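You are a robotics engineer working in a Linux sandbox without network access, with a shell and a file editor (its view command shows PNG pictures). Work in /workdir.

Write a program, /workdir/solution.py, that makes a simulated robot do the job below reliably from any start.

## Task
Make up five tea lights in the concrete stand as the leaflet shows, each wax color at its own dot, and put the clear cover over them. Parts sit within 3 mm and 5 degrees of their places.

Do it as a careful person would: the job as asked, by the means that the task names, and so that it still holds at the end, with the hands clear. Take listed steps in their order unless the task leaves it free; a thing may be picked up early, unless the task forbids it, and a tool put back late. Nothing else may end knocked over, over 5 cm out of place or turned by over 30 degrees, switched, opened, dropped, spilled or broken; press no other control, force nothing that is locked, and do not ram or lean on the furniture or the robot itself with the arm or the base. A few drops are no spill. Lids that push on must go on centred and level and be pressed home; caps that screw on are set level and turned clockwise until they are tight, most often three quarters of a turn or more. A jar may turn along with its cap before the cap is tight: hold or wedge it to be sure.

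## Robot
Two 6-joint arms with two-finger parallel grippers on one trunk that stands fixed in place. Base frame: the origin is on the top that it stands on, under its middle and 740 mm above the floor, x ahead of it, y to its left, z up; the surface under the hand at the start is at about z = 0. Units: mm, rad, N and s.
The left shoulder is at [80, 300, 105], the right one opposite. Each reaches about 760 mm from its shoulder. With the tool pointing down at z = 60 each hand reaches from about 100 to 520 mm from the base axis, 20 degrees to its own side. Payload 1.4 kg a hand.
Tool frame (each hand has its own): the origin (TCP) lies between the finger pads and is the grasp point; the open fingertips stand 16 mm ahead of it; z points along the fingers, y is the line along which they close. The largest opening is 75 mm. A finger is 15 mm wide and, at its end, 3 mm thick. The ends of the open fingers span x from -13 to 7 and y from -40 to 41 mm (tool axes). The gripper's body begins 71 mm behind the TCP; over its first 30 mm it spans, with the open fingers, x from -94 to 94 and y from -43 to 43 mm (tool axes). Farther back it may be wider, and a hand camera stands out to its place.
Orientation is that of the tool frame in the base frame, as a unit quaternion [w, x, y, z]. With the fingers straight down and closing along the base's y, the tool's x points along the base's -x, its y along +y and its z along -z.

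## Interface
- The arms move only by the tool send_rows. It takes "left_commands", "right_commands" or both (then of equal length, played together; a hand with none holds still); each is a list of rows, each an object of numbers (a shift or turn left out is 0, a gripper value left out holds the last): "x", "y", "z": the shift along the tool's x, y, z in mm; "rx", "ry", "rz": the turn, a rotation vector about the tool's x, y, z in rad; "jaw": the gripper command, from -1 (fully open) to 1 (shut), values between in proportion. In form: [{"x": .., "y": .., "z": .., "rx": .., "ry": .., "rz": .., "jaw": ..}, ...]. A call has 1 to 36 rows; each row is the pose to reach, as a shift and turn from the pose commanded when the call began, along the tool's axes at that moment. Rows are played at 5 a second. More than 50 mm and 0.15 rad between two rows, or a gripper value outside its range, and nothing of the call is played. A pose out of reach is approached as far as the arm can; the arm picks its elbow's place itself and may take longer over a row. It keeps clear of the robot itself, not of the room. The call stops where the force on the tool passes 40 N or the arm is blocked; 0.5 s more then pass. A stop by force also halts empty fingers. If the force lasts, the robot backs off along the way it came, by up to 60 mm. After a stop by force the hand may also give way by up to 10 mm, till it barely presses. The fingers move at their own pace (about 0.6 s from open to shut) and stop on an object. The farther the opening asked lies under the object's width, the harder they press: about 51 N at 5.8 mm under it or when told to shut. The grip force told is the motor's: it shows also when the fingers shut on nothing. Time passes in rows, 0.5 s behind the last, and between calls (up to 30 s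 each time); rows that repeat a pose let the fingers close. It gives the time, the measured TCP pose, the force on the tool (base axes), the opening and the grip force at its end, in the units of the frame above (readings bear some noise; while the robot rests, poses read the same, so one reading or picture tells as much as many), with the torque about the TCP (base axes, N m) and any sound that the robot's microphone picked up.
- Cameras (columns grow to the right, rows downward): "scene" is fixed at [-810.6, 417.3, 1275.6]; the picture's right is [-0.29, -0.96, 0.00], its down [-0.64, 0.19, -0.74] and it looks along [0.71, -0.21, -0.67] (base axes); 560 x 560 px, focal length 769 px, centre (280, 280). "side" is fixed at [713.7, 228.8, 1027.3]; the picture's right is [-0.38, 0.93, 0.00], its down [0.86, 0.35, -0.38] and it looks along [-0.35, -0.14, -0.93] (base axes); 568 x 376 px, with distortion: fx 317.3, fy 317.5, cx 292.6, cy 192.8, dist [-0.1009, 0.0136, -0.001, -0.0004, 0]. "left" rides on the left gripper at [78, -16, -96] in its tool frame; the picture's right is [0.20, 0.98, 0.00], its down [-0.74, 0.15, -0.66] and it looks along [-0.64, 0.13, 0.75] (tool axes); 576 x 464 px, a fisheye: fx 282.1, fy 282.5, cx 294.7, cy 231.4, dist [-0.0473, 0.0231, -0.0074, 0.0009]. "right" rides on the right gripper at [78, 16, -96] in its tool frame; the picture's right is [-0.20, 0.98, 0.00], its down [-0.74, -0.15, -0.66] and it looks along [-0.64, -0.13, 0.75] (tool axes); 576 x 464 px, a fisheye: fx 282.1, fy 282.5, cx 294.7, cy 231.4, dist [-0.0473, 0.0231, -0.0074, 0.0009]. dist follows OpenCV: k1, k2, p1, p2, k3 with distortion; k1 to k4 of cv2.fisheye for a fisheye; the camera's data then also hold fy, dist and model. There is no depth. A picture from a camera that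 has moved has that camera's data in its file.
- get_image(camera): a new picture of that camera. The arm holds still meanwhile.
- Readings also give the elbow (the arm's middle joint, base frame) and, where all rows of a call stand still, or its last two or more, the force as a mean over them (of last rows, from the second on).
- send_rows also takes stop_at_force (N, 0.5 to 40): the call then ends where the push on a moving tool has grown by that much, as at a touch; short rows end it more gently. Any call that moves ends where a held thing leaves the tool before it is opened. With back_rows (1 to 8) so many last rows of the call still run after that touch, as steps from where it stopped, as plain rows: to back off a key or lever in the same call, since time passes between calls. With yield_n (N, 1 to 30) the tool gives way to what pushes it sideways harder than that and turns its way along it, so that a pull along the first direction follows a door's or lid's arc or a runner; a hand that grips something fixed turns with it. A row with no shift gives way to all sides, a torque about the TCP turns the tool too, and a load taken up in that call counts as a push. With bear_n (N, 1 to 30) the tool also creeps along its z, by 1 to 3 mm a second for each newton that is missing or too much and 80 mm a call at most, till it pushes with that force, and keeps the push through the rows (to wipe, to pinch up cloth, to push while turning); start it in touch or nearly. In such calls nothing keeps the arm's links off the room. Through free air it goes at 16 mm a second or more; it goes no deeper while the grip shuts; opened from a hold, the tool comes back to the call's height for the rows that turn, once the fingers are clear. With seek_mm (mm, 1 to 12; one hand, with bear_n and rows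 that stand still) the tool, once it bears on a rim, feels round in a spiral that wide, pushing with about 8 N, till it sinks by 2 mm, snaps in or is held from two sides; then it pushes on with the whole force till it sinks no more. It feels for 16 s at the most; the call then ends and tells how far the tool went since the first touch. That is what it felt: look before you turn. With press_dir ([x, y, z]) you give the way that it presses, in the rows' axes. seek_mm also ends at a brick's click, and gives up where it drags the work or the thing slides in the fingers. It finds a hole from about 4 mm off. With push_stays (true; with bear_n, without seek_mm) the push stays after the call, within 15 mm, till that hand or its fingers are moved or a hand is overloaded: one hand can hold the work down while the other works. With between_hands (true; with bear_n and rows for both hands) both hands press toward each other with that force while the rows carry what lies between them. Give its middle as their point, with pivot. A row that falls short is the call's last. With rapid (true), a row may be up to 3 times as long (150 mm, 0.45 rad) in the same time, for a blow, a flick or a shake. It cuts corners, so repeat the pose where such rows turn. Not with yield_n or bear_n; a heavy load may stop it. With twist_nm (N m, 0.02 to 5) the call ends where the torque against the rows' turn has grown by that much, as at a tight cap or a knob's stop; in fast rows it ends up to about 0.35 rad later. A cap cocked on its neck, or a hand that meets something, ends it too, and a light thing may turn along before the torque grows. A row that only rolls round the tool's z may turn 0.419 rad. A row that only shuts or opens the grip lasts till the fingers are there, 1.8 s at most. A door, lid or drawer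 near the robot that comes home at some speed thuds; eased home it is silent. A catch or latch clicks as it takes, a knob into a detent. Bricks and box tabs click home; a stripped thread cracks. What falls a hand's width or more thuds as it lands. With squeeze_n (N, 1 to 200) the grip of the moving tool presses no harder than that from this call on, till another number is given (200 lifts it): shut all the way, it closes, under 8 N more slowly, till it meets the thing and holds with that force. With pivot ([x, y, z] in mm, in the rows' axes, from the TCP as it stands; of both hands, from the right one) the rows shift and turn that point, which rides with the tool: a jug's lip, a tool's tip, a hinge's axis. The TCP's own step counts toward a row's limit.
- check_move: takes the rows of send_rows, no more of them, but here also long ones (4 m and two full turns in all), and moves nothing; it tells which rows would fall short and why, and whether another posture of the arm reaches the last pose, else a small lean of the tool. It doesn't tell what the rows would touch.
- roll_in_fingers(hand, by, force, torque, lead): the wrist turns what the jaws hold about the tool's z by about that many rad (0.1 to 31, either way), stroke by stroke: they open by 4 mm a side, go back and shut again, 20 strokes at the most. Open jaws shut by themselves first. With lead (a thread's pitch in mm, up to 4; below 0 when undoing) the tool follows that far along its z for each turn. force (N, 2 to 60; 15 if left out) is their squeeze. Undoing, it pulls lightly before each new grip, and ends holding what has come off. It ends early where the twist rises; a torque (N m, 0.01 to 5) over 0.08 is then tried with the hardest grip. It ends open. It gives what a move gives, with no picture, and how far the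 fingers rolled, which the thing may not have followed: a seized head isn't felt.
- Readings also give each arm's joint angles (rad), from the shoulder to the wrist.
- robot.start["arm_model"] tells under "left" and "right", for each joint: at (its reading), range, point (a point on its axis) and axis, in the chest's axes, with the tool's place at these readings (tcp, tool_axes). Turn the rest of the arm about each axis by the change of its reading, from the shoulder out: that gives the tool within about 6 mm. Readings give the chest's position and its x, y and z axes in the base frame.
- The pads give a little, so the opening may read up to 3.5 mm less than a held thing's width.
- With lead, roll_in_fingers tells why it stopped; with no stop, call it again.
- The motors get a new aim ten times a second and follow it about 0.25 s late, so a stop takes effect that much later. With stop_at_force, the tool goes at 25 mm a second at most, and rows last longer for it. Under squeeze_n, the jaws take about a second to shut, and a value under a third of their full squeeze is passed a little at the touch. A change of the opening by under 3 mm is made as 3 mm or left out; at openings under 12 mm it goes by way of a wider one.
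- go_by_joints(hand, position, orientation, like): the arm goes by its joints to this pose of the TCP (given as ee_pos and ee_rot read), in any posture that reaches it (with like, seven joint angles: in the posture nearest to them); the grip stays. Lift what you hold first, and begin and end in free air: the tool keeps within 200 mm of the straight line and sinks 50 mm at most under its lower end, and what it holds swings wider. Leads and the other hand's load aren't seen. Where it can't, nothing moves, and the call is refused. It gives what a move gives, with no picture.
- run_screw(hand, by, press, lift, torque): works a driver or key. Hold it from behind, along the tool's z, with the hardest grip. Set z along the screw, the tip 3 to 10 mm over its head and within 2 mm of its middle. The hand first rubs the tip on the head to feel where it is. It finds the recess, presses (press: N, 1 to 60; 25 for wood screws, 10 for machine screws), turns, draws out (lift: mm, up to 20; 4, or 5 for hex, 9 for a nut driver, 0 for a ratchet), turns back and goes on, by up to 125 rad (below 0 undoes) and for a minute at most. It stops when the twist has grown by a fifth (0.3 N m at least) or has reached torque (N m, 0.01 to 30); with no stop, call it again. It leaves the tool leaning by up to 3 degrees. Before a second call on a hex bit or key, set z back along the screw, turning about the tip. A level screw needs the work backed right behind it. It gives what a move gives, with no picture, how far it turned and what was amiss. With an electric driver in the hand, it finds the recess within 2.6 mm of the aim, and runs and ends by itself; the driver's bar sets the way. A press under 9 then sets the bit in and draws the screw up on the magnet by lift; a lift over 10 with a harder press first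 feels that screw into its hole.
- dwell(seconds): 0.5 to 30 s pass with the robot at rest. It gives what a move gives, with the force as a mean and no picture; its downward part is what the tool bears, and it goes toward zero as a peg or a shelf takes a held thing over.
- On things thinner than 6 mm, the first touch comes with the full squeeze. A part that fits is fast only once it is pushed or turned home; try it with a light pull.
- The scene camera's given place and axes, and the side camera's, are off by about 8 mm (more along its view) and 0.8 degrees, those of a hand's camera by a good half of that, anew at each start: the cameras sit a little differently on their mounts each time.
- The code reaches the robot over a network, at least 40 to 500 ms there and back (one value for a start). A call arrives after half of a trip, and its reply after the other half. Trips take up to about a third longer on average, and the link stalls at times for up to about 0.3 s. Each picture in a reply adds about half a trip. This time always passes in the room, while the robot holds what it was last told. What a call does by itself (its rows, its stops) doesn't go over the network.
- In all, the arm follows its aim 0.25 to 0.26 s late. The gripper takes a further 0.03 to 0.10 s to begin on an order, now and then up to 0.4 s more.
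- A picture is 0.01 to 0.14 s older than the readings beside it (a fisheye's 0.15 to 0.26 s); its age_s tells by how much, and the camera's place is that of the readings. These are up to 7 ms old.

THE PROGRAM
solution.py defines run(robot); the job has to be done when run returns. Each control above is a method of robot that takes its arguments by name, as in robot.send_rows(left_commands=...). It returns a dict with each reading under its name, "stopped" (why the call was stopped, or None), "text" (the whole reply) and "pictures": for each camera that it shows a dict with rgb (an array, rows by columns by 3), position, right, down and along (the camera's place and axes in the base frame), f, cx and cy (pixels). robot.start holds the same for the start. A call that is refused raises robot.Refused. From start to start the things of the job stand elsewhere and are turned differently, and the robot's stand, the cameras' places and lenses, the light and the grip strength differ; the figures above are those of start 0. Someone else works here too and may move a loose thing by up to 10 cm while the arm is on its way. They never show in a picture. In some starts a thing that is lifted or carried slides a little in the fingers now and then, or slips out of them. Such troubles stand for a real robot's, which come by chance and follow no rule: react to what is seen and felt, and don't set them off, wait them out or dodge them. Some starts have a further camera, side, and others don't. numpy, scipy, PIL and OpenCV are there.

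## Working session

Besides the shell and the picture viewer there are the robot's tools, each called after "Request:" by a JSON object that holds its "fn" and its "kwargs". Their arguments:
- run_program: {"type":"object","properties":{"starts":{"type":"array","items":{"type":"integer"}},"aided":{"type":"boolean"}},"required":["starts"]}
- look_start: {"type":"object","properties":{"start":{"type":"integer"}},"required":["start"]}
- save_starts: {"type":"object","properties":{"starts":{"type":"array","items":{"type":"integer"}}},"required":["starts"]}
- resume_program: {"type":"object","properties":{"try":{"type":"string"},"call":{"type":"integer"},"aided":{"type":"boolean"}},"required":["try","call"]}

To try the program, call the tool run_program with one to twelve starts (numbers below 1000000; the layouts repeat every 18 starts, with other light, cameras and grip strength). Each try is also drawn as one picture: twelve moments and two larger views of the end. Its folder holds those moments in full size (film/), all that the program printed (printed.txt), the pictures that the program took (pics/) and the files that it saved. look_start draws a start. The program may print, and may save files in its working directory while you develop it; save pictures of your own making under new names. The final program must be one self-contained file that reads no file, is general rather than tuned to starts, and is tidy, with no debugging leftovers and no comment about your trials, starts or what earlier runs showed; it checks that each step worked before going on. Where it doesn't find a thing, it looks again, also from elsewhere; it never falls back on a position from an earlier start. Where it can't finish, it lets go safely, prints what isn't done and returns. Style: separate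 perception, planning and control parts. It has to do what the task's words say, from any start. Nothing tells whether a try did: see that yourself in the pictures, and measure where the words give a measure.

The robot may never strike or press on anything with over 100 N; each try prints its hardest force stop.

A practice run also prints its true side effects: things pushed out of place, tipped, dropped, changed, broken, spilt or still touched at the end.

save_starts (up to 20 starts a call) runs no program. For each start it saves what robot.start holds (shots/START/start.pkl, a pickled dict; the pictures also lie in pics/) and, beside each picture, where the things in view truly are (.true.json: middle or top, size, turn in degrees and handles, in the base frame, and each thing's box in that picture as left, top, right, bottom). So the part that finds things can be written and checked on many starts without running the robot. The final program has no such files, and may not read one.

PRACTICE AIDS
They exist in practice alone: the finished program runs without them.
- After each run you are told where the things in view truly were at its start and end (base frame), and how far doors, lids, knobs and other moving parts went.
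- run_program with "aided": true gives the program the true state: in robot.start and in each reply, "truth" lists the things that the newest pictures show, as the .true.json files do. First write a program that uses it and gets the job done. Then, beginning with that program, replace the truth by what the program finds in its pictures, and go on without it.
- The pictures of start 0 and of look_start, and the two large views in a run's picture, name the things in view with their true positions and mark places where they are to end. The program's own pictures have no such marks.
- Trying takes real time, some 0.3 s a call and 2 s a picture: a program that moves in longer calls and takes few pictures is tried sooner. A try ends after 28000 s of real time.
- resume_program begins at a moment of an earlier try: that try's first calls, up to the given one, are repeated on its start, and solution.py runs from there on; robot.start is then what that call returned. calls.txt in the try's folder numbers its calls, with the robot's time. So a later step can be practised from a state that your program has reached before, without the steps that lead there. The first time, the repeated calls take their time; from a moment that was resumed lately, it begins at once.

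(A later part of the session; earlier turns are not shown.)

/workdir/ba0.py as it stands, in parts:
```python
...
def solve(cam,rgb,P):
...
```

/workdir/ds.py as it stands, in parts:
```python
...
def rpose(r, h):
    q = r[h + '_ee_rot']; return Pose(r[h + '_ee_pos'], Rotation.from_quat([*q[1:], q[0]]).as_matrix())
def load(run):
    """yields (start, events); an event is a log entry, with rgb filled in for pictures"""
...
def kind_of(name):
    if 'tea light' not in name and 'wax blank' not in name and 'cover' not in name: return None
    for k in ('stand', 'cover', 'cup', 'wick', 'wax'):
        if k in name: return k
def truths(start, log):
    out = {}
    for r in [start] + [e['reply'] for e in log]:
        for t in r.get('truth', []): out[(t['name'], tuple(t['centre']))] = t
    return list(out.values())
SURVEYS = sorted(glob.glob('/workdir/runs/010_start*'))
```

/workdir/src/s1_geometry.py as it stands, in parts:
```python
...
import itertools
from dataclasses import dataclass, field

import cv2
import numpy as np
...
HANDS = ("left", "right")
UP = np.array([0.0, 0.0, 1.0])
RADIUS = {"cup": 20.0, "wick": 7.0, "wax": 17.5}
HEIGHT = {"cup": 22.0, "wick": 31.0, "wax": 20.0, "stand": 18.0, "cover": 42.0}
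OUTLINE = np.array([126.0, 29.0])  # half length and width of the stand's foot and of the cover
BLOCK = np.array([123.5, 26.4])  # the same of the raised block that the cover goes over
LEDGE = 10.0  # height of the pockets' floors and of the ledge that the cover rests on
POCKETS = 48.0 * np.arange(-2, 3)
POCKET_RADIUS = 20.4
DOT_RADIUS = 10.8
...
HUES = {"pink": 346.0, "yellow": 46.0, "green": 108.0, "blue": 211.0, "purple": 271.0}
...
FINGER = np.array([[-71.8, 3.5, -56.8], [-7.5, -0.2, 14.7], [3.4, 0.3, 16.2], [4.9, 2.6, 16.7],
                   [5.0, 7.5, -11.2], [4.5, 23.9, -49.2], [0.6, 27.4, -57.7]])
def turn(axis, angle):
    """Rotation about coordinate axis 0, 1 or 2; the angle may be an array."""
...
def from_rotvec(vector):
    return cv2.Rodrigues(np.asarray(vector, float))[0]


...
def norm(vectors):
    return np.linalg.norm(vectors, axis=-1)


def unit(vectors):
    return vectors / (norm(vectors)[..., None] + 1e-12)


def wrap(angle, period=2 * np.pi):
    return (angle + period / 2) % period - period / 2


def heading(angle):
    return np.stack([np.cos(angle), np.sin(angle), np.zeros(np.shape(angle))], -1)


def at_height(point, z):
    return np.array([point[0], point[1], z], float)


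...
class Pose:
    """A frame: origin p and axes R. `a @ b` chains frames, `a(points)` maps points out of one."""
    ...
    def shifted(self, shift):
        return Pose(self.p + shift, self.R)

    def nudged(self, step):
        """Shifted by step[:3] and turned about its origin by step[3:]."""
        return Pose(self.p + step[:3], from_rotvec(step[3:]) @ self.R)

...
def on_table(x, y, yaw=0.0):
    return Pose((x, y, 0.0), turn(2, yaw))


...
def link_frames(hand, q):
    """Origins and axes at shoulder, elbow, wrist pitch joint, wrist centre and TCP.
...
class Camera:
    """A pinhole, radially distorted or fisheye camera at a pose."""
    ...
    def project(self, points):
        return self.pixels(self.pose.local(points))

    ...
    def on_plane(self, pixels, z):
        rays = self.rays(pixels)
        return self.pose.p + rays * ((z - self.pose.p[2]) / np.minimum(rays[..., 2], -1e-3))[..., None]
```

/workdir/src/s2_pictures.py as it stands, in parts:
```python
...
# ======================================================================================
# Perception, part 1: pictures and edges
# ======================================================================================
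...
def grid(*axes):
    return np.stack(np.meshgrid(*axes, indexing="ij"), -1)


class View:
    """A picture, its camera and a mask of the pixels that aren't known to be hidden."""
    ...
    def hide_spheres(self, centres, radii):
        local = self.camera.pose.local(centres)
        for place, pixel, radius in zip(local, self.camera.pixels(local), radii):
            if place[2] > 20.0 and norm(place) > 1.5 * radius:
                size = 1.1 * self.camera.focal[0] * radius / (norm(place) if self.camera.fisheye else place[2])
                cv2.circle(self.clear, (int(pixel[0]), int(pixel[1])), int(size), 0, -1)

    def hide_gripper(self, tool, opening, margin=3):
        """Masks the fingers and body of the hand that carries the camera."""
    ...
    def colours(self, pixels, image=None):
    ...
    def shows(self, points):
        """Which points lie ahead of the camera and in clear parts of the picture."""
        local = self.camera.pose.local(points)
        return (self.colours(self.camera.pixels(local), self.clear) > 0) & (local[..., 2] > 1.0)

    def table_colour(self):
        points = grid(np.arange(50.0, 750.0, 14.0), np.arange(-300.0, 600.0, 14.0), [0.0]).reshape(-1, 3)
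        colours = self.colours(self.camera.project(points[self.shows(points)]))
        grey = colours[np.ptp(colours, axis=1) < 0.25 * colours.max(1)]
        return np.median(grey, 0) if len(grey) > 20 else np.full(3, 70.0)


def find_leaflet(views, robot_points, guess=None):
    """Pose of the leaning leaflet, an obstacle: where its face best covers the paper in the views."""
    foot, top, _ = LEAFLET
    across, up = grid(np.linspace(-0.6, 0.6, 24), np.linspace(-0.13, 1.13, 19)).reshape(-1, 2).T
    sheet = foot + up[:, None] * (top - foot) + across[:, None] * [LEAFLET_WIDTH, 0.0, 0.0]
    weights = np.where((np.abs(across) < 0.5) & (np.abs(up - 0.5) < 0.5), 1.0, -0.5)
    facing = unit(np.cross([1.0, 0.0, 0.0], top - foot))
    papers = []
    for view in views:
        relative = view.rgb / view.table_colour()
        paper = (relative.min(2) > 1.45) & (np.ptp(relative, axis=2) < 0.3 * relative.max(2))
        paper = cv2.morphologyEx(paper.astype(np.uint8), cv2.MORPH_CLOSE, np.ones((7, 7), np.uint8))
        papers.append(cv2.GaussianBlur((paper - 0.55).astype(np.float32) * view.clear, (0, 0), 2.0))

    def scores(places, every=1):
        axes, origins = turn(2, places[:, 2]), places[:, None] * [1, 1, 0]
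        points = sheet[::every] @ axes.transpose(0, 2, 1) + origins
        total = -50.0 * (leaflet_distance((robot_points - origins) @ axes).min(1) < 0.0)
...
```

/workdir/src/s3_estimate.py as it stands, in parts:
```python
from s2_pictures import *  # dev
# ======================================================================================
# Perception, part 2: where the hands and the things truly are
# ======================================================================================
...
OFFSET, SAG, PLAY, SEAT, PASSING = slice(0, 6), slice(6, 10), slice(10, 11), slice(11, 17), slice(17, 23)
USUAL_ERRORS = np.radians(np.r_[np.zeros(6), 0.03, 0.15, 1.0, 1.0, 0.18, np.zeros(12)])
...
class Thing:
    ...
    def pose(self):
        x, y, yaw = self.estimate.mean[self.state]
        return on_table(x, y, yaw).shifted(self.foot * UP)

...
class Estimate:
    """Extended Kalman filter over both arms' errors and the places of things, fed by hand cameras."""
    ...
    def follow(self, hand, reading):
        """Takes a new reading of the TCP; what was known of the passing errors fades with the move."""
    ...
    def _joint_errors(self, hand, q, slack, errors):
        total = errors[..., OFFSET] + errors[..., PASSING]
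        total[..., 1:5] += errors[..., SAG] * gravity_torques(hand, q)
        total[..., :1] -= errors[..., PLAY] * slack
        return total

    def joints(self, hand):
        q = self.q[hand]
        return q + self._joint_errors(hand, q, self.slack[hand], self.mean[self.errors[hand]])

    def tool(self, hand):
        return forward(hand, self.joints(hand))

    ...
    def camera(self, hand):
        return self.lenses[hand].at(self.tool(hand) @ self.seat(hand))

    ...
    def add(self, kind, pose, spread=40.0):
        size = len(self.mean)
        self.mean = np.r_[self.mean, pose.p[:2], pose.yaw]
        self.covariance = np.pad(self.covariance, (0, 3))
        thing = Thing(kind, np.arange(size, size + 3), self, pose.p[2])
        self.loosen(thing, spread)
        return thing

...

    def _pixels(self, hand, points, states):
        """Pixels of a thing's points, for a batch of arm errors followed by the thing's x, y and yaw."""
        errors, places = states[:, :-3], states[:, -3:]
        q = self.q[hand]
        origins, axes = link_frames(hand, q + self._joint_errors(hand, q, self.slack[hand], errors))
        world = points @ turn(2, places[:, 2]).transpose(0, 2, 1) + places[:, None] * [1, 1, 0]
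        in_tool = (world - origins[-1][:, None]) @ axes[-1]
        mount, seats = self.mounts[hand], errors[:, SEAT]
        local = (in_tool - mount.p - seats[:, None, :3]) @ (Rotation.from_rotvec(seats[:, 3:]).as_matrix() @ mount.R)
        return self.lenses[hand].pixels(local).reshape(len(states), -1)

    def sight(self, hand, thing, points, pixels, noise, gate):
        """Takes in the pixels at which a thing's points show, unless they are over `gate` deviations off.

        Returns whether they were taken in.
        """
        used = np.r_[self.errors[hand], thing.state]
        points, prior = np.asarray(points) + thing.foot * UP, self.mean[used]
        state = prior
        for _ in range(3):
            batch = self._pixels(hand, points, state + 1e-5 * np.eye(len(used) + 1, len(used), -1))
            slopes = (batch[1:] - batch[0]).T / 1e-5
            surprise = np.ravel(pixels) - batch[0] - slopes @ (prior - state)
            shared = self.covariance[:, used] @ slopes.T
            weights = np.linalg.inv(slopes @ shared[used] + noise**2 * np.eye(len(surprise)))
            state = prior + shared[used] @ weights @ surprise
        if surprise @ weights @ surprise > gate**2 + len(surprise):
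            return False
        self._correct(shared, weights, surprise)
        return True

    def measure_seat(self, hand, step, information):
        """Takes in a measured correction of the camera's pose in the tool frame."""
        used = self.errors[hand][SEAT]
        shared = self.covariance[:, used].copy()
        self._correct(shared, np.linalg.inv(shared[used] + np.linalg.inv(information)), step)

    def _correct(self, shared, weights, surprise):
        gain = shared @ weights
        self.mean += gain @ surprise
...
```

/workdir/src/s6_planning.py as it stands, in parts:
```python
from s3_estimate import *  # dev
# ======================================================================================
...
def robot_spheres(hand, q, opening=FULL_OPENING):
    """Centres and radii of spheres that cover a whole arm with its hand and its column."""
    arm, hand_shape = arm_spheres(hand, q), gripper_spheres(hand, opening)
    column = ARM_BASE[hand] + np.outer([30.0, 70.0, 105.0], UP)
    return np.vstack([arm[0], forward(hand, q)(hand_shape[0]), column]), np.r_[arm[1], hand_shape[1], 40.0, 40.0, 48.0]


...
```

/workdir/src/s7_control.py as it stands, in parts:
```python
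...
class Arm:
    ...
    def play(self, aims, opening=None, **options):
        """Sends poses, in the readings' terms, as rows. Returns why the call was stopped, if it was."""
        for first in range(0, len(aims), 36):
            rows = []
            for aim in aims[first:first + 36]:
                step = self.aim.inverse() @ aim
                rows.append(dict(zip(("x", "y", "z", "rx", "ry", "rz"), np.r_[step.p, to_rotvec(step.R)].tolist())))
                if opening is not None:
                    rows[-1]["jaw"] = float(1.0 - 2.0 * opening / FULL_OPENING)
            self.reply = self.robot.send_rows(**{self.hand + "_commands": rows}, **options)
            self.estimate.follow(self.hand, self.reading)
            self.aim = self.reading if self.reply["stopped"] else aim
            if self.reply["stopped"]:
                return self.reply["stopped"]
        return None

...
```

View /workdir/tmp/c1.png

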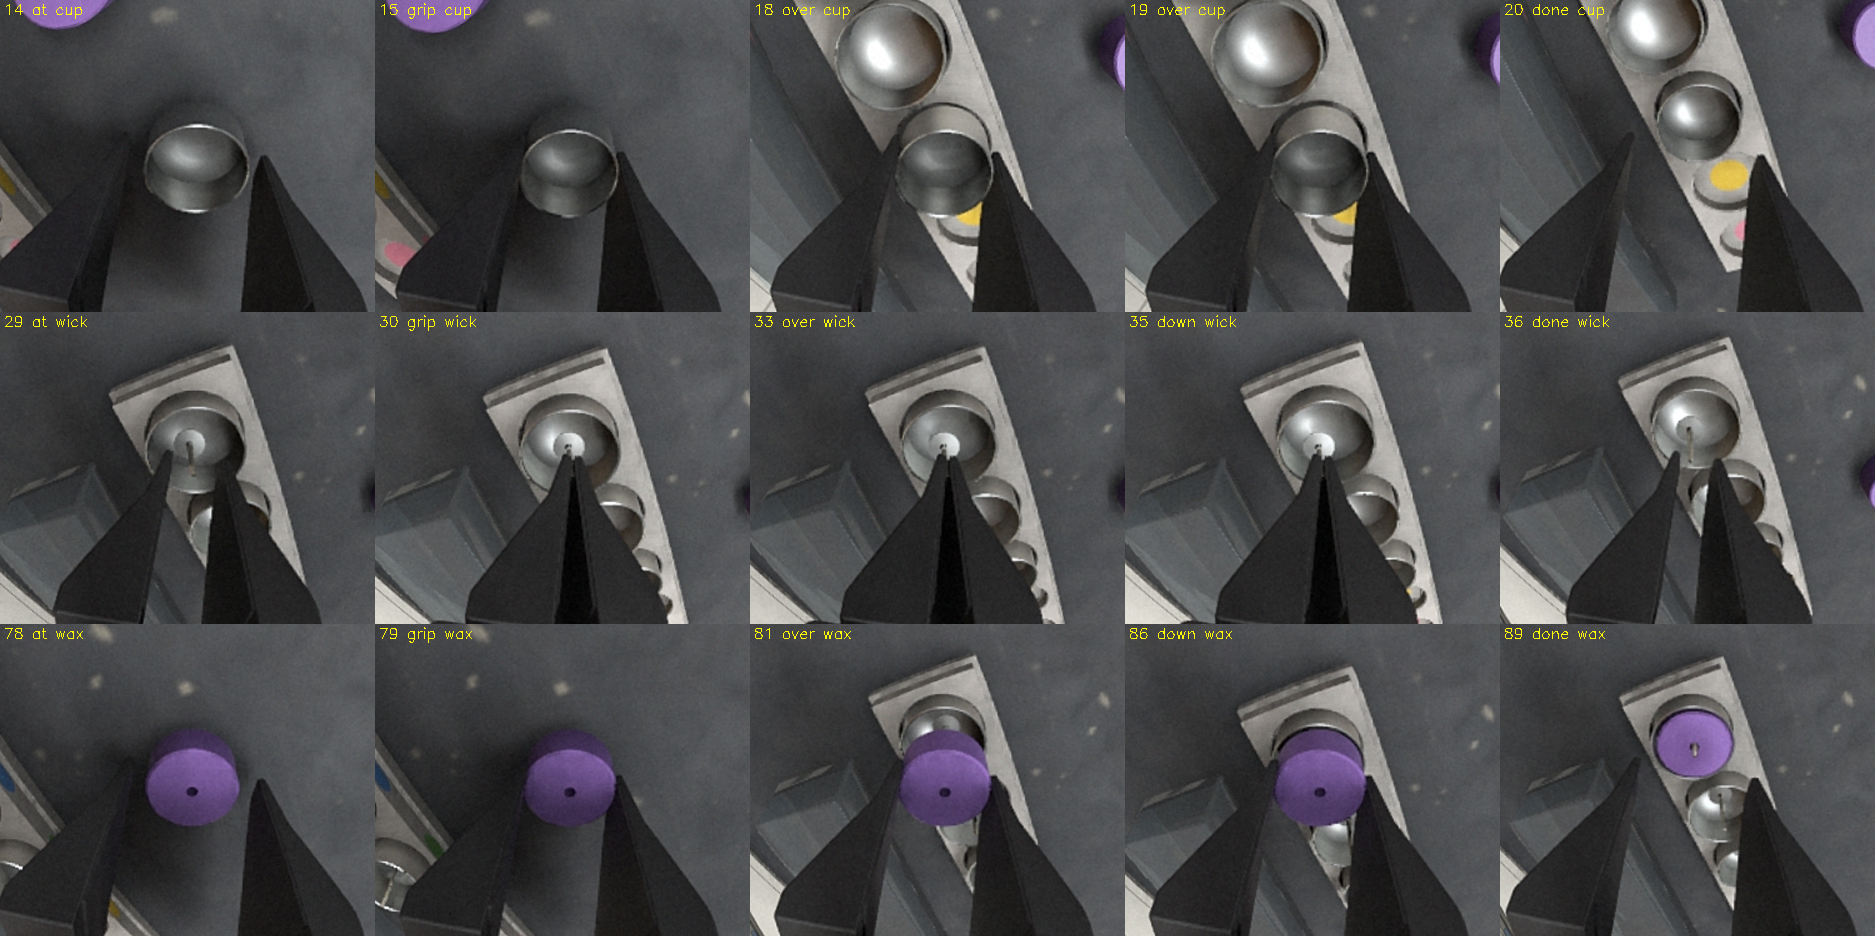

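View /workdir/tmp/c.png

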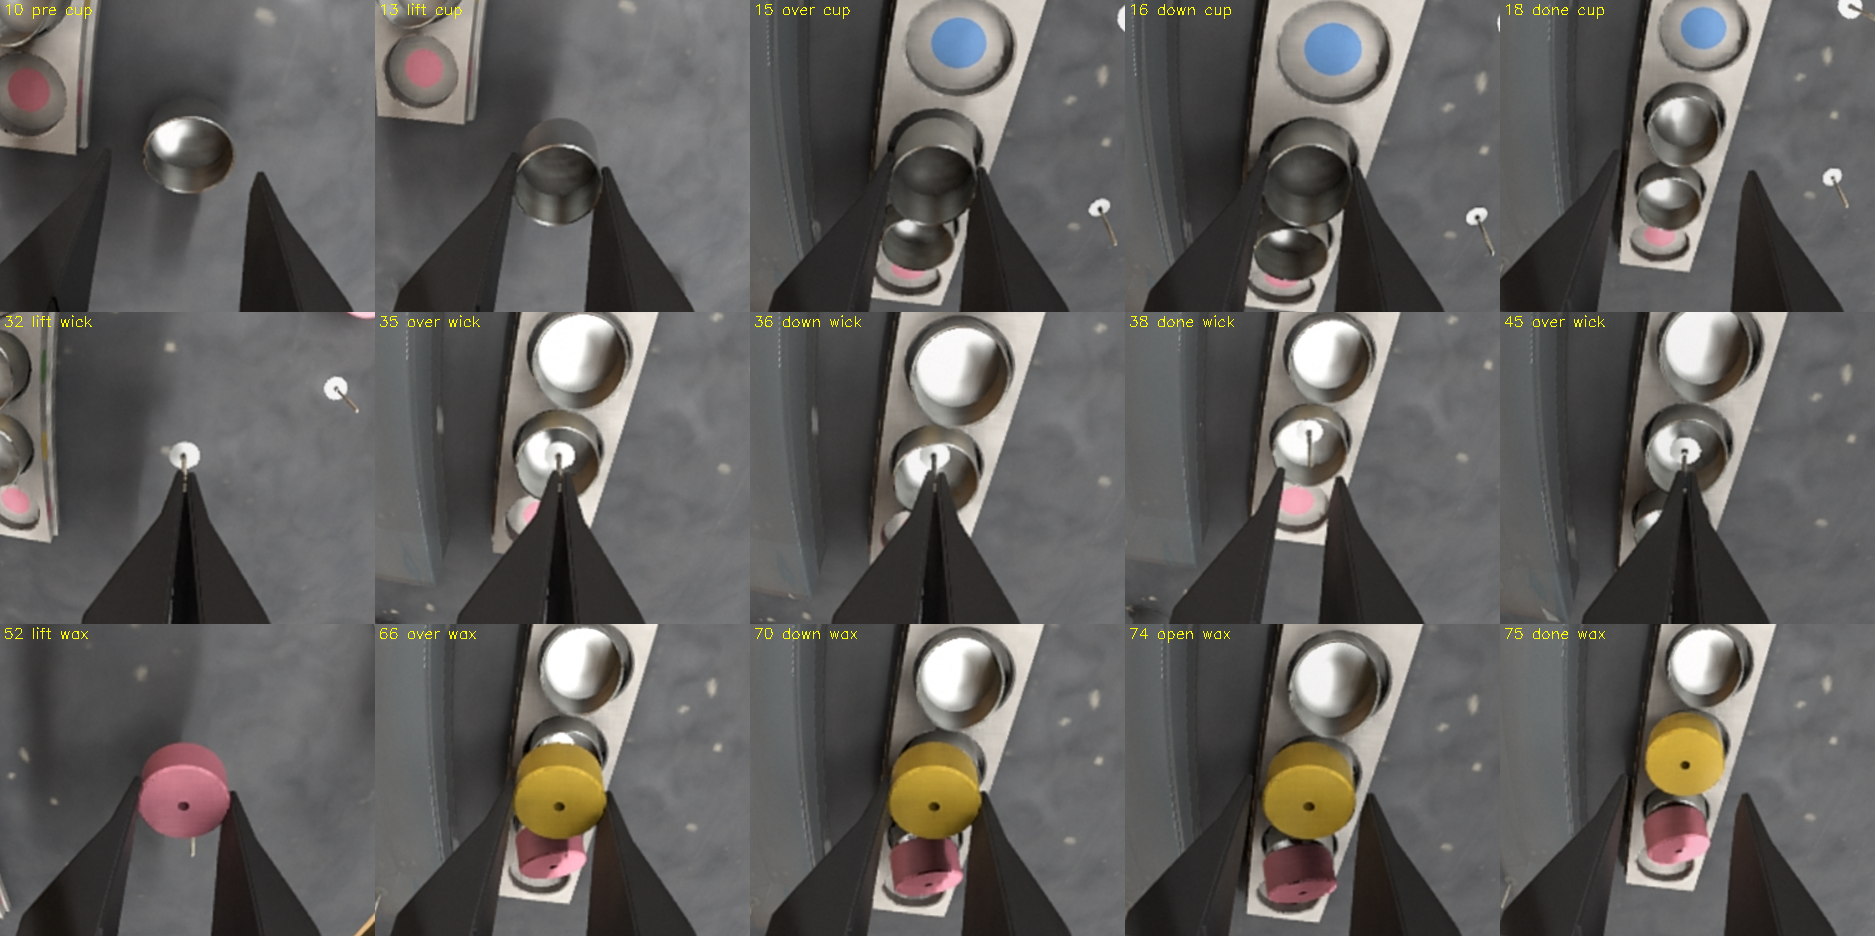

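```bash
cd /workdir && python - <<'E'
t=open('src/s2_pictures.py').read()
t=t.replace('''    def table_colour(self):
        points''','''    @cached_property
    def table_colour(self):
        points''').replace("view.table_colour()","view.table_colour")
t=t.replace('''        return np.median(grey, 0) if len(grey) > 20 else np.full(3, 70.0)
''','''        return np.median(grey, 0) if len(grey) > 20 else np.full(3, 70.0)

    @cached_property
    def balanced(self):
        """The picture with the grey table made neutral."""
        return self.rgb * (self.table_colour.mean() / self.table_colour).astype(np.float32)

    @cached_property
    def layers(self):
        """Brightness and colourfulness."""
        return np.dstack([self.balanced.mean(2), np.ptp(self.balanced, axis=2)])

    @cached_property
    def slopes(self):
        """Gradients of the layers, flattened so that faint edges count nearly like strong ones."""
        rows, columns = np.gradient(cv2.GaussianBlur(self.layers, (0, 0), 1.1), axis=(0, 1))
        faint = 0.4 + 0.015 * cv2.GaussianBlur(self.layers[..., 0], (0, 0), 3.0)[..., None]
        size = (np.hypot(rows, columns) + faint) / np.maximum(self.clear[..., None], 1e-6)
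        return np.dstack([columns / size, rows / size])[..., [0, 2, 1, 3]].astype(np.float32)
''')
t=t.replace("# Perception, part 1: pictures and edges","# Perception, part 1: pictures")
open('src/s2_pictures.py','w').write(t)
t=open('src/s1_geometry.py').read()
t=t.replace("from dataclasses import dataclass, field\n","from dataclasses import dataclass, field\nfrom functools import cached_property\n")
open('src/s1_geometry.py','w').write(t)
E
git init -q . 2>/dev/null; mv src/s3_estimate.py src/s4_estimate.py; sed -i 's/from s2_pictures import/from s3_edges import/; s/Perception, part 2/Perception, part 3/' src/s4_estimate.py; sed -i 's/from s3_estimate import/from s4_estimate import/' src/s6_planning.py
cat > src/s3_edges.py <<'E'
from s2_pictures import *  # dev
# ======================================================================================
# Perception, part 2: outlines of the parts, and their fit to the edges in a picture
# ======================================================================================

BRIGHT, DARK, EITHER, COLOURED = range(4)  # how the inner side of an edge differs from the outer
HOLE_RADIUS = 2.2


@dataclass
class Outline:
    """Points on edges, in a thing's own frame. Seen from the camera, the inner side is on their left."""
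    points: np.ndarray
    tangents: np.ndarray
    look: np.ndarray
    group: np.ndarray

    def __add__(self, other):
        return Outline(np.vstack([self.points, other.points]), np.vstack([self.tangents, other.tangents]),
                       np.r_[self.look, other.look], np.r_[self.group, other.group + self.group.max(initial=0) + 1])

    def __getitem__(self, chosen):
        return Outline(self.points[chosen], self.tangents[chosen], self.look[chosen], self.group[chosen])

    def __len__(self):
        return len(self.points)


def circle(centre, radius, look, count=40):
    angles = np.arange(count) * 2 * np.pi / count
    return Outline(centre + radius * heading(angles), heading(angles + np.pi / 2), np.full(count, look), np.zeros(count, int))


def lines(starts, ends, look, step, inset=2.0):
    """Straight edges, each a group of its own, leaving out `inset` at their ends."""
    outline = circle(UP, 0.0, look, 0)
    for start, end in zip(np.asarray(starts, float), np.asarray(ends, float)):
        length = norm(end - start)
        if length > 2 * inset:
            count = int((length - 2 * inset) / step) + 1
            points = start + np.outer(inset + (np.arange(count) + 0.5) * (length - 2 * inset) / count, unit(end - start))
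            outline += Outline(points, np.tile(unit(end - start), (count, 1)), np.full(count, look), np.zeros(count, int))
    return outline


def rectangle(half, z):
    return np.c_[np.array([[1, 1], [-1, 1], [-1, -1], [1, -1]]) * half, np.full(4, z)]


def silhouette(corners, eye):
    """Those corners of a convex body that bound it for an eye above it, in order."""
    cast = eye[:2] + (corners[:, :2] - eye[:2]) / np.maximum(eye[2] - corners[:, 2:], 1.0)
    return corners[cv2.convexHull((cast - cast.mean(0)).astype(np.float32), returnPoints=False).ravel()]


def unhidden(outline, eye, cylinders):
    """The part of an outline that no upright cylinder (x, y, top, radius) hides."""
    seen = np.ones(len(outline), bool)
    start = outline.points
    for *centre, top, radius in cylinders:
        way = ((eye - start) * (top - start[:, 2:]) / (eye[2] - start[:, 2:]))[:, :2]
        share = np.clip(((centre - start[:, :2]) * way).sum(1) / ((way**2).sum(1) + 1e-9), 0.0, 1.0)
        seen &= (start[:, 2] >= top) | (norm(start[:, :2] + share[:, None] * way - centre) > radius)
    return outline[seen]


def part_outline(kind, eye):
    """The telling edges of a loose cup, wick or wax blank."""
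    top = HEIGHT[kind] * UP
    if kind == "cup":
        return circle(top, RADIUS[kind] + 0.3, BRIGHT)
    if kind == "wick":
        return unhidden(circle(0.6 * UP, RADIUS[kind], BRIGHT, 24), eye, [(0.0, 0.0, HEIGHT[kind], 2.0)])
    upper, lower = circle(top - 0.3 * UP, RADIUS[kind], COLOURED), circle(0.3 * UP, RADIUS[kind], COLOURED)
    facing = upper.points[:, :2] @ eye[:2] / RADIUS[kind] - RADIUS[kind]
    return upper[facing < 0.0] + lower[facing > 0.0] + circle(top, HOLE_RADIUS, DARK, 12)


def stand_outline(eye, filled):
    """The stand's rim and pockets; `filled` gives the height of what is in each pocket, or zero."""
    corners = silhouette(np.vstack([rectangle(OUTLINE, 0.0), rectangle(OUTLINE, LEDGE), rectangle(BLOCK, HEIGHT["stand"])]), eye)
    outline = lines(corners, np.roll(corners, -1, 0), BRIGHT, 4.0, 3.0)
    for along, height in zip(POCKETS, filled):
        outline += circle([along, 0.0, HEIGHT["stand"]], POCKET_RADIUS, DARK, 28)
        if not height:
            dot = circle([along, 0.0, LEDGE], DOT_RADIUS, COLOURED, 20)
            at_rim = dot.points + (eye - dot.points) * (HEIGHT["stand"] - LEDGE) / (eye[2] - LEDGE)
            outline += dot[norm(at_rim[:, :2] - [along, 0.0]) < POCKET_RADIUS - 2.0]
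    hiding = [(along, 0.0, height, RADIUS["cup"] + 0.3) for along, height in zip(POCKETS, filled) if height]
    return unhidden(outline, eye, hiding)


def finger_outline(opening):
    one, other = ((FINGER + [0.0, opening / 2, 0.0]) * [1, side, 1] for side in (1, -1))
    one[0], other[0] = (0.7 * finger[0] + 0.3 * finger[1] for finger in (one, other))
    return lines(one[:-1], one[1:], DARK, 3.5, 0.9) + lines(other[1:], other[:-1], DARK, 3.5, 0.9)


@dataclass
class Fit:
    """A fitted pose, the edges that bear it out, and the shares of the outline seen and borne out."""
    pose: Pose
    outline: Outline
    pixels: np.ndarray
    normals: np.ndarray
    seen: float
    support: float


def projected(view, outline, pose):
    """An outline's pixels, its outward normals there and how the pixels move as the pose is nudged."""
    points = pose(outline.points)
    pixels = view.camera.project(points)
    shifts = np.stack([view.camera.project(points + 0.01 * axis) - pixels for axis in np.eye(3)], -1) / 0.01
    along = (shifts @ (outline.tangents @ pose.R.T)[..., None])[..., 0]
    turns = np.cross((points - pose.p)[:, None], shifts)
    return pixels, unit(along[:, ::-1] * [-1.0, 1.0]), np.concatenate([shifts, turns], -1)


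def search(view, outline, pose, reach, swing=0.0):
    """The pose, shifted level by up to `reach` and turned by up to `swing`, that suits the edges best."""
    outline = outline[::len(outline) // 160 + 1]
    pixels, normals, moves = projected(view, outline, pose)
    steps = [np.linspace(-limit, limit, 2 * min(int(limit * np.median(norm(moves[..., k])) / 1.6 + 0.9), most) + 1)
             for k, limit, most in ((0, reach, 25), (1, reach, 25), (5, swing, 8))]
    steps = grid(*steps).reshape(-1, 3)
    slopes = view.colours(pixels + np.einsum("npk,sk->snp", moves[..., [0, 1, 5]], steps), view.slopes)
    rise = (np.where((outline.look == COLOURED)[:, None], slopes[..., 2:], slopes[..., :2]) * normals).sum(-1)
    scores = np.where(outline.look == EITHER, np.abs(rise) ** 2, np.where(outline.look == DARK, rise, -rise)).mean(1)
    x, y, yaw = steps[scores.argmax()]
    return pose.nudged(np.array([x, y, 0.0, 0.0, 0.0, yaw]))


def edge_offsets(view, outline, pixels, normals, reach):
    """How far along each normal the strongest fitting edge lies, and which of them are distinct."""
    offsets = np.arange(-reach - 2.0, reach + 2.01, 0.5)
    layers = view.colours(pixels[:, None] + offsets[:, None] * normals[:, None], view.layers)
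    look = outline.look[:, None]
    rise = gaussian_filter1d(np.where(look == COLOURED, layers[..., 1], layers[..., 0]), 1.5, order=1)[:, 3:-3] * 2.0
    strength = np.where(look == EITHER, np.abs(rise), np.where(look == DARK, rise, -rise))
    rows = np.arange(len(pixels))
    peak = strength[:, 1:-1].argmax(1) + 1
    before, at, after = (strength[rows, peak + k] for k in (-1, 0, 1))
    distinct = (at >= np.maximum(before, after)) & (at > 0.8 + 0.02 * layers[..., 0].mean(1))
    between = np.clip(0.25 * (before - after) / (before - 2 * at + after - 1e-6), -0.5, 0.5)
    return offsets[peak + 3] + between, distinct


def fit(view, outline, pose, spread, reaches=(3.0, 2.0, 1.5)):
    """Fits a pose that is near already; `spread` tells how free its three shifts and three turns are."""
    whole = max(len(outline), 1)
    outline = outline[view.shows(pose(outline.points))]
    if len(outline) < 6:
        return Fit(pose, outline[:0], np.zeros((0, 2)), np.zeros((0, 2)), 0.0, 0.0)
    step = np.zeros(6)
    for reach in reaches:
        pixels, normals, moves = projected(view, outline, pose.nudged(step))
        offsets, distinct = edge_offsets(view, outline, pixels, normals, reach)
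        slopes = np.einsum("np,npk->nk", normals, moves)
        change = np.zeros(6)
        for scale in (reach / 2, reach / 3, 0.5):
            weights = distinct / (1 + ((offsets - slopes @ change) / scale) ** 2) / 0.7**2
            change = np.linalg.solve(slopes.T @ (slopes * weights[:, None]) + np.diag(1 / np.square(spread)),
                                     slopes.T @ (weights * offsets) - step / np.square(spread))
        step = step + change
    good = distinct & (np.abs(offsets - slopes @ change) < 1.0)
    return Fit(pose.nudged(step), outline[good], (pixels + offsets[:, None] * normals)[good], normals[good],
               len(outline) / whole, good.mean())
E
python - <<'E'
t=open('/workdir/src/s4_estimate.py').read()
a=t.index("    def _pixels(self"); 
t=t[:a]+'''    def _pixels(self, hand, points, states):
        """Pixels of points for a batch of states: arm errors, then a thing's x, y and yaw if they are its points."""
        errors, places = states[:, :len(USUAL_ERRORS)], states[:, len(USUAL_ERRORS):]
        if places.size:
            q = self.q[hand]
            origins, axes = link_frames(hand, q + self._joint_errors(hand, q, self.slack[hand], errors))
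            world = points @ turn(2, places[:, 2]).transpose(0, 2, 1) + places[:, None] * [1, 1, 0]
            points = (world - origins[-1][:, None]) @ axes[-1]
        mount, seats = self.mounts[hand], errors[:, SEAT]
        local = (points - mount.p - seats[:, None, :3]) @ (Rotation.from_rotvec(seats[:, 3:]).as_matrix() @ mount.R)
        return self.lenses[hand].pixels(local)

    def sight(self, hand, thing, found, blur=0.3, gate=4.5):
        """Takes in the edges of a thing (None: the hand's own fingers) unless they are over `gate` deviations off.

        Each group of edges may be off as a whole by `blur` pixels. Returns whether they were taken in.
        """
        used, points = self.errors[hand], found.outline.points
        if thing is not None:
            used, points = np.r_[used, thing.state], points + thing.foot * UP
        together = found.outline.group[:, None] == found.outline.group
        noise = 0.4**2 * np.eye(len(points)) + blur**2 * together * (1.0 + found.normals @ found.normals.T)
        state = prior = self.mean[used]
        for _ in range(3):
            batch = self._pixels(hand, points, state + 1e-5 * np.eye(len(used) + 1, len(used), -1))
            misses = ((found.pixels - batch) * found.normals).sum(-1)
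            slopes = (misses[0] - misses[1:]).T / 1e-5
            surprise = misses[0] - slopes @ (prior - state)
            shared = self.covariance[:, used] @ slopes.T
            gain = np.linalg.solve(slopes @ shared[used] + noise, np.c_[shared.T, surprise]).T
            gain, pull = gain[:-1], gain[-1]
            state = prior + gain[used] @ surprise
        if pull @ slopes @ shared[used] @ pull > gate**2:
            return False
        self.mean += gain @ surprise
        self.covariance -= gain @ shared.T
        self.covariance = (self.covariance + self.covariance.T) / 2
        return True
'''
open('/workdir/src/s4_estimate.py','w').write(t)
E
cat > tmp/t1.py <<'E'
import sys; sys.path.insert(0,'/workdir')
from ds import *
from s6_planning import *
def draw(view,outline,pose,f=None,sc=2):
    im=cv2.resize(np.clip(view.rgb,0,255).astype(np.uint8)[...,::-1],None,fx=sc,fy=sc,interpolation=cv2.INTER_CUBIC)
    px,n,_=projected(view,outline,pose)
    for p,m in zip(px,n):
        a=((p+.5)*sc-.5); cv2.line(im,tuple(a.astype(int)),tuple((a+m*5).astype(int)),(0,0,255),1)
    if f is not None:
        for p in f.pixels: cv2.circle(im,tuple(((p+.5)*sc-.5).round().astype(int)),1,(0,255,0),-1)
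    return im
if __name__=='__main__':
    s,log=load(SURVEYS[0]); ims=[]
    for h in HANDS:
        p=s['pictures'][h]; v=View(p,Camera(p)); T=rpose(s,h); o=finger_outline(75)
        best=None
        for dz in (-8,-4,0,4,8):
            f=fit(v,o,search(v,o,T.shifted(UP*dz),9),[5,5,5,.007,.007,.007])
            print(h,dz,f.support,T.local(f.pose.p))
            if best is None or f.support>best.support: best=f
        ims.append(draw(v,o,best.pose,best,1.6))
    cv2.imwrite('/workdir/tmp/m.png',np.hstack(ims))
E
python tmp/t1.py
```

```text
left -8 0.14130434782608695 [-3.28  8.45  7.38]
left -4 0.14130434782608695 [-2.18  7.07  3.66]
left 0 0.15217391304347827 [-0.78  5.77  0.69]
left 4 0.07608695652173914 [ 0.81  7.79 -1.78]
left 8 0.08695652173913043 [ 5.15  8.73 -6.84]
right -8 0.17391304347826086 [4.52 8.19 8.12]
right -4 0.13043478260869565 [2.6  7.82 5.52]
right 0 0.09782608695652174 [-4.78 -6.5   0.54]
right 4 0.14130434782608695 [ 7.29  5.76 -1.95]
right 8 0.16304347826086957 [ 9.59  8.13 -7.77]
```

View /workdir/tmp/m.png

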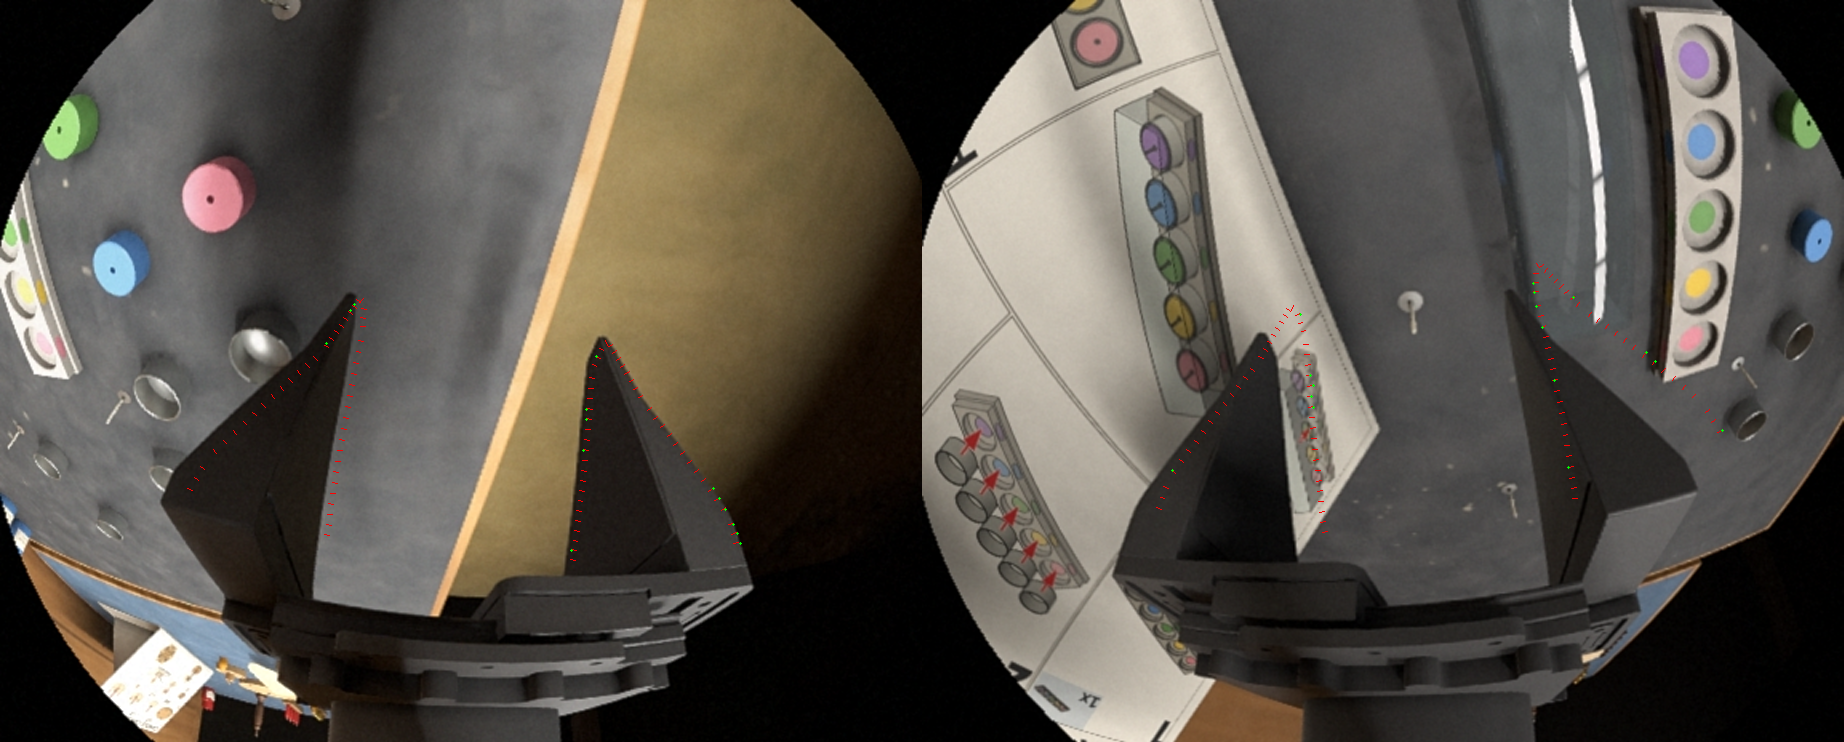

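```bash
cd /workdir && sed -i 's/for side in (1, -1))$/for side in (-1, 1))/' src/s3_edges.py && cat >> src/s3_edges.py <<'E'


def fit_fingers(view, tool, opening):
    """Fits the hand's own fingers, which show how its camera sits on it."""
    outline = finger_outline(opening)
    fits = [fit(view, outline, search(view, outline, tool.shifted(rise * UP), 12.0), [5.0] * 3 + [0.007] * 3)
            for rise in np.arange(-12.0, 12.1, 2.0)]
    return max(fits, key=lambda found: found.support)
E
cat > tmp/t2.py <<'E'
from t1 import *
import time
X=[];ims=[]
for n in range(36):
    s=pickle.load(open(f'/workdir/shots/{n}/start.pkl','rb'))
    est=Estimate({h:rpose(s,h) for h in HANDS},{h:Camera(s['pictures'][h]) for h in HANDS}); out=[]
    for h in HANDS:
        t=time.time(); v=View(s['pictures'][h],est.camera(h)); f=fit_fingers(v,est.tool(h),75); ok=est.sight(h,None,f)
        e=est.errors[h][SEAT]; x=est.mean[e]; X.append(x)
        out.append(f'{f.support:.2f} {ok} {x[:3]} {np.degrees(x[3:])}')
        if n==0: ims.append(draw(v,f.outline,f.pose,f,1.6)); print(np.sqrt(np.diag(est.covariance)[e]))
    if n%3==0: print(n,*out,round(time.time()-t,2))
X=np.array(X); print(X.mean(0),X.std(0),np.degrees(X.std(0)[3:]))
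cv2.imwrite('/workdir/tmp/m.png',np.hstack(ims))
E
cd tmp && python t2.py
```

```text
[0.36 0.67 0.43 0.   0.   0.  ]
[0.28 0.65 0.43 0.   0.   0.  ]
0 0.89 True [-1.49 -3.2   1.36] [-0.14 -0.2  -0.2 ] 0.97 True [-1.27  2.36 -2.37] [-0.03  0.36 -0.3 ] 0.15
3 0.92 True [ 2.69 -0.15 -1.38] [-0.27 -0.24 -0.16] 0.92 True [ 2.91 -0.03 -7.83] [-0.31  0.06  0.29] 0.14
6 0.90 True [-1.62 -0.63  0.55] [ 0.17  0.55 -0.16] 0.91 True [2.4  0.22 4.75] [-0.14 -0.61  0.17] 0.15
9 0.96 True [-4.03 -0.75 -7.93] [-0.38 -0.08  0.04] 0.83 True [ 1.82  5.35 -0.88] [-0.45  0.03 -0.  ] 0.14
12 0.97 True [-4.05  5.5  -0.99] [-0.57  0.16  0.02] 0.74 True [-3.45 -2.28  4.49] [-0.2   0.09  0.02] 0.15
15 0.97 True [-0.78  2.12  6.87] [-0.1   0.09 -0.11] 0.88 True [ 2.55 -2.86 -1.11] [-0.12 -0.07  0.18] 0.11
18 0.88 True [-0.82 -2.79  1.65] [-0.21 -0.11  0.1 ] 0.97 True [0.2  6.05 1.93] [ 0.23 -0.04 -0.23] 0.14
21 0.92 True [-4.54  0.98 11.81] [-0.27 -0.35 -0.18] 0.92 True [-5.4   2.24 -3.34] [-0.47 -0.04  0.05] 0.13
24 0.92 True [ 6.73  3.03 -6.99] [-0.15 -0.29 -0.18] 0.91 True [ 0.88 -0.23 -0.52] [ 0.29  0.   -0.34] 0.15
27 0.97 True [5.8  7.56 0.48] [-0.13 -0.18  0.1 ] 0.88 True [-5.46  0.57 -3.14] [-0.33 -0.34  0.2 ] 0.15
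30 0.97 True [ 0.03 -3.02 -3.77] [-0.16 -0.12 -0.07] 0.73 True [-5.58 -7.6   6.98] [ 0.26 -0.23  0.17] 0.14
33 0.97 True [-3.02  2.95  1.14] [ 0.05 -0.07 -0.12] 0.89 True [ 2.76 -3.06 -7.11] [0.08 0.2  0.1 ] 0.13
[ 0.05  0.08 -1.02 -0.   -0.   -0.  ] [4.3  3.08 4.84 0.   0.   0.  ] [0.24 0.25 0.22]
```

```bash
cd /workdir && sed -i 's/np.arange(-12.0, 12.1, 2.0)\]/np.arange(-16.0, 16.1, 2.0)]/; s/tool.shifted(rise \* UP), 12.0)/tool.shifted(rise * UP), 14.0)/' src/s3_edges.py && cat > src/s3_find.py <<'E'
from s3_edges import *  # dev
# ======================================================================================
# Perception, part 3: where in a picture there may be parts
# ======================================================================================


def hue_of(colours):
    """Hue in degrees and saturation."""
    hsv = cv2.cvtColor(np.asarray(colours, np.float32).reshape(-1, 1, 3), cv2.COLOR_RGB2HSV).reshape(np.shape(colours))
    return hsv[..., 0], hsv[..., 1]


def colour_name(view, points):
    """Which of the wax colours most of the points show, or None."""
    points = points[view.shows(points)]
    if len(points) < 4:
        return None
    hue, saturation = hue_of(view.colours(view.camera.project(points), view.balanced))
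    shares = {name: ((np.abs(wrap(hue - value, 360.0)) < 22.0) & (saturation > 0.17)).mean() for name, value in HUES.items()}
    name = max(shares, key=shares.get)
    return name if shares[name] > 0.7 else None


def overhead(view, height, step, centre=None, half=330.0):
    """A level grid of points, their pixels, and which of them the view shows from well above."""
    eye = view.camera.pose.p
    centre = eye if centre is None else centre
    points = grid(*(np.arange(-half, half, step, dtype=np.float32) + np.float32(middle) for middle in centre[:2]), [height])[:, :, 0]
    local = view.camera.pose.local(points)
    pixels = view.camera.pixels(local)
    steep = eye[2] - height > 0.36 * norm(local)
    return points, pixels, steep & (local[..., 2] > 1.0) & (view.colours(pixels, view.clear) > 0)


def peaks(scores, least, apart):
    return (scores > least) & (scores >= cv2.dilate(scores, np.ones((apart, apart), np.uint8)))


def ring_places(view, kind):
    """Places where a bright circle of a cup's rim or a wick's disc may be."""
    step, height = (1.6, HEIGHT["cup"]) if kind == "cup" else (1.1, 0.6)
    points, pixels, shown = overhead(view, height, step, half=260 * step)
    brightness = cv2.GaussianBlur(view.colours(pixels, view.layers)[..., 0], (0, 0), 0.8)
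    slopes = np.dstack(np.gradient(brightness))
    slopes *= (shown / (norm(slopes) + 0.4 + 0.02 * brightness))[..., None]
    offsets = grid(*[np.arange(-16, 17) * step] * 2)
    ring = np.exp(-((norm(offsets) - RADIUS[kind] - 0.5) / step) ** 2)
    scores = -sum(cv2.filter2D(slopes[..., k], -1, ring * unit(offsets)[..., k] / ring.sum()) for k in range(2))
    return points[peaks(scores, 0.3, 11)] * [1, 1, 0]


def wax_places(view):
    """Places of coloured patches that are about as large as a wax blank."""
    hue, saturation = hue_of(cv2.GaussianBlur(view.balanced, (0, 0), 1.0))
    places = []
    for value in HUES.values():
        mask = (np.abs(wrap(hue - value, 360.0)) < 18.0) & (saturation > 0.2) & (view.layers[..., 1] > 14.0) & (view.clear > 0)
        _, _, stats, centres = cv2.connectedComponentsWithStats(mask.astype(np.uint8))
        for area, centre in zip(stats[1:, cv2.CC_STAT_AREA], centres[1:]):
            place = view.camera.on_plane(centre, HEIGHT["wax"] / 2)
            distance = norm(place - view.camera.pose.p)
            if distance < 480.0 and 14.0 < np.sqrt(area / np.pi) * distance / view.camera.focal[0] < 26.0:
                places.append(at_height(place, 0.0))
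    return places


def stem_contrast(view, pose):
    """How much a wick's stem stands out from what is beside it, or None where the view can't tell."""
    stem = pose(np.outer(np.arange(6.0, 29.0, 1.5), UP))
    pixels = view.camera.project(stem)
    off_disc = norm(view.camera.on_plane(pixels, pose.p[2]) - pose.p) > RADIUS["wick"] + 2.0
    chosen = off_disc & view.shows(stem)
    if chosen.sum() < 4:
        return None
    across = unit(pixels[-1] - pixels[0])[::-1] * [-1.0, 1.0]
    width = 1.5 + 2.0 * view.camera.focal[0] / norm(pose.p - view.camera.pose.p)
    offsets = np.arange(-2.0, 2.1, 0.5)[:, None] + [-width, 0.0, width]
    light = view.colours(pixels[chosen] + offsets[..., None, None] * across, view.layers)[..., 0]
    return np.median(light[:, 1] / np.maximum(light[:, 0], light[:, 2]), 1).max() - 1.0


def best_slab(points, evidence, step):
    """Pose and score of the stand-sized rectangle that best stands out in a map of evidence."""
    size = evidence.shape[0]
    inner, outer = (tuple(int(2 * (half + rim) / step) // 2 * 2 + 1 for half in OUTLINE[::-1]) for rim in (-2.0, 14.0))
    best = (-np.inf, None)
    for yaw in np.arange(0.0, 180.0, 3.0):
        turned = cv2.getRotationMatrix2D((size / 2, size / 2), -yaw, 1.0)
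        image = cv2.warpAffine(evidence.astype(np.float32), turned, (size, size))
        within, around = (cv2.boxFilter(image, -1, box, normalize=False, borderType=cv2.BORDER_CONSTANT) for box in (inner, outer))
        scores = within / np.prod(inner) - (around - within) / (np.prod(outer) - np.prod(inner))
        _, score, _, cell = cv2.minMaxLoc(scores)
        if score > best[0]:
            column, row = cv2.invertAffineTransform(turned) @ [*cell, 1.0]
            best = (score, on_table(*(points[0, 0, :2] + step * np.array([row, column])), np.radians(yaw)))
    return best[::-1]


def stand_place(view):
    """The likeliest pose of the pale stand in a view."""
    points, pixels, shown = overhead(view, HEIGHT["stand"] - 2.0, 3.0, half=420.0)
    pale = view.colours(pixels, view.balanced).max(-1) / view.table_colour.mean()
    return best_slab(points, shown * np.clip((pale - 1.45) * 3.0, -1.0, 1.0), 3.0)
E
cat > tmp/t3.py <<'E'
from t1 import *
from s3_find import *
import time
def start_views(s,est):
    views=[]
    for n,p in s['pictures'].items():
        v=View(p,est.camera(n) if n in HANDS else Camera(p))
        for h in HANDS:
            if h==n: v.hide_gripper(est.tool(h),75,4)
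            else: c,r=robot_spheres(h,est.joints(h)); v.hide_spheres(c,r+8)
        views.append(v)
    return views
def setup(run):
    s,log=load(run); est=Estimate({h:rpose(s,h) for h in HANDS},{h:Camera(s['pictures'][h]) for h in HANDS})
    for h in HANDS: est.sight(h,None,fit_fingers(View(s['pictures'][h],est.camera(h)),est.tool(h),75))
    L,_=find_leaflet(start_views(s,est),np.vstack([robot_spheres(h,est.joints(h))[0] for h in HANDS]))
    return s,log,est,L
def snaps(s,log,est,L):
    for e in log:
        if e['name']=='send_rows':
            for h in HANDS: est.follow(h,rpose(e['reply'],h))
        for h,p in e['reply']['pictures'].items():
            v=View(rgb(p),est.camera(h)); v.hide_gripper(est.tool(h),75)
            o=HANDS[1-HANDS.index(h)]; c,r=robot_spheres(o,est.joints(o)); v.hide_spheres(c,r+5)
            yield h,v,e['no']
if __name__=='__main__':
  for run in SURVEYS:
    s,log,est,L=setup(run); T=truths(s,log); st=[t for t in T if kind_of(t['name'])=='stand'][0]; S=on_table(*st['centre'][:2],np.radians(st['yaw']))
    lf=[t for t in T if t['name']=='leaflet']; print(run,L.p,np.degrees(L.yaw),[(t['centre'],t['yaw'],t['size']) for t in lf])
    stand=None; out=[]
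    for h,v,no in snaps(s,log,est,L):
        t=time.time(); P,sc=stand_place(v)
        if sc>.6:
            if stand: P=Pose(P.p,turn(2,stand.pose.yaw+wrap(P.yaw-stand.pose.yaw,np.pi)))
            o=stand_outline(P.local(v.camera.pose.p),[0]*5); P2=search(v,o,P,9,.05); f=fit(v,o,P2,[5,5,6,.03,.03,.05],(4,3,2,1.5))
            ok=None
            if f.support>.5 and f.seen>.4:
                if not stand: stand=est.add('stand',f.pose.shifted(-f.pose.p[2]*UP))
                ok=est.sight(h,stand,f)
            out.append(f'{h[0]}{no}:{sc:.1f}/{norm(P.p-S.p):.0f}/{f.seen:.2f}/{f.support:.2f}/{ok}')
    print(*out); print('   ',S.local(stand.place),np.degrees(wrap(stand.pose.yaw-S.yaw,np.pi)),round(time.time()-t,2))
E
cd tmp && python t3.py
```

```text
/workdir/runs/010_start0 [ 340. -374.    0.] -178.37237894352904 [([335.0, -360.0, 133.0], -178.0, [420.0, 193.0, 265.0])]Traceback (most recent call last):
  File "/workdir/tmp/t3.py", line 32, in <module>
    t=time.time(); P,sc=stand_place(v)
                        ~~~~~~~~~~~^^^
  File "/workdir/src/s3_find.py", line 102, in stand_place
    pale = view.colours(pixels, view.balanced).max(-1) / view.table_colour.mean()
                                ^^^^^^^^^^^^^
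    val = self.func(instance)
  File "/workdir/src/s2_pictures.py", line 79, in balanced
    return self.rgb * (self.table_colour.mean() / self.table_colour).astype(np.float32)
                       ^^^^^^^^^^^^^^^^^
    val = self.func(instance)
  File "/workdir/src/s2_pictures.py", line 72, in table_colour
    colours = self.colours(self.camera.project(points[self.shows(points)]))
  File "/workdir/src/s2_pictures.py", line 61, in colours
    found = cv2.remap(image, padded, None, cv2.INTER_LINEAR).reshape((-1,) + image.shape[2:])
            ~~~~~~~~~^^^^^^^^^^^^^^^^^^^^^^^^^^^^^^^^^^^^^^^
cv2.error: OpenCV(4.12.0) /io/opencv/modules/imgproc/src/imgwarp.cpp:1703: error: (-215:Assertion failed) !_map1.empty() in function 'remap'
```

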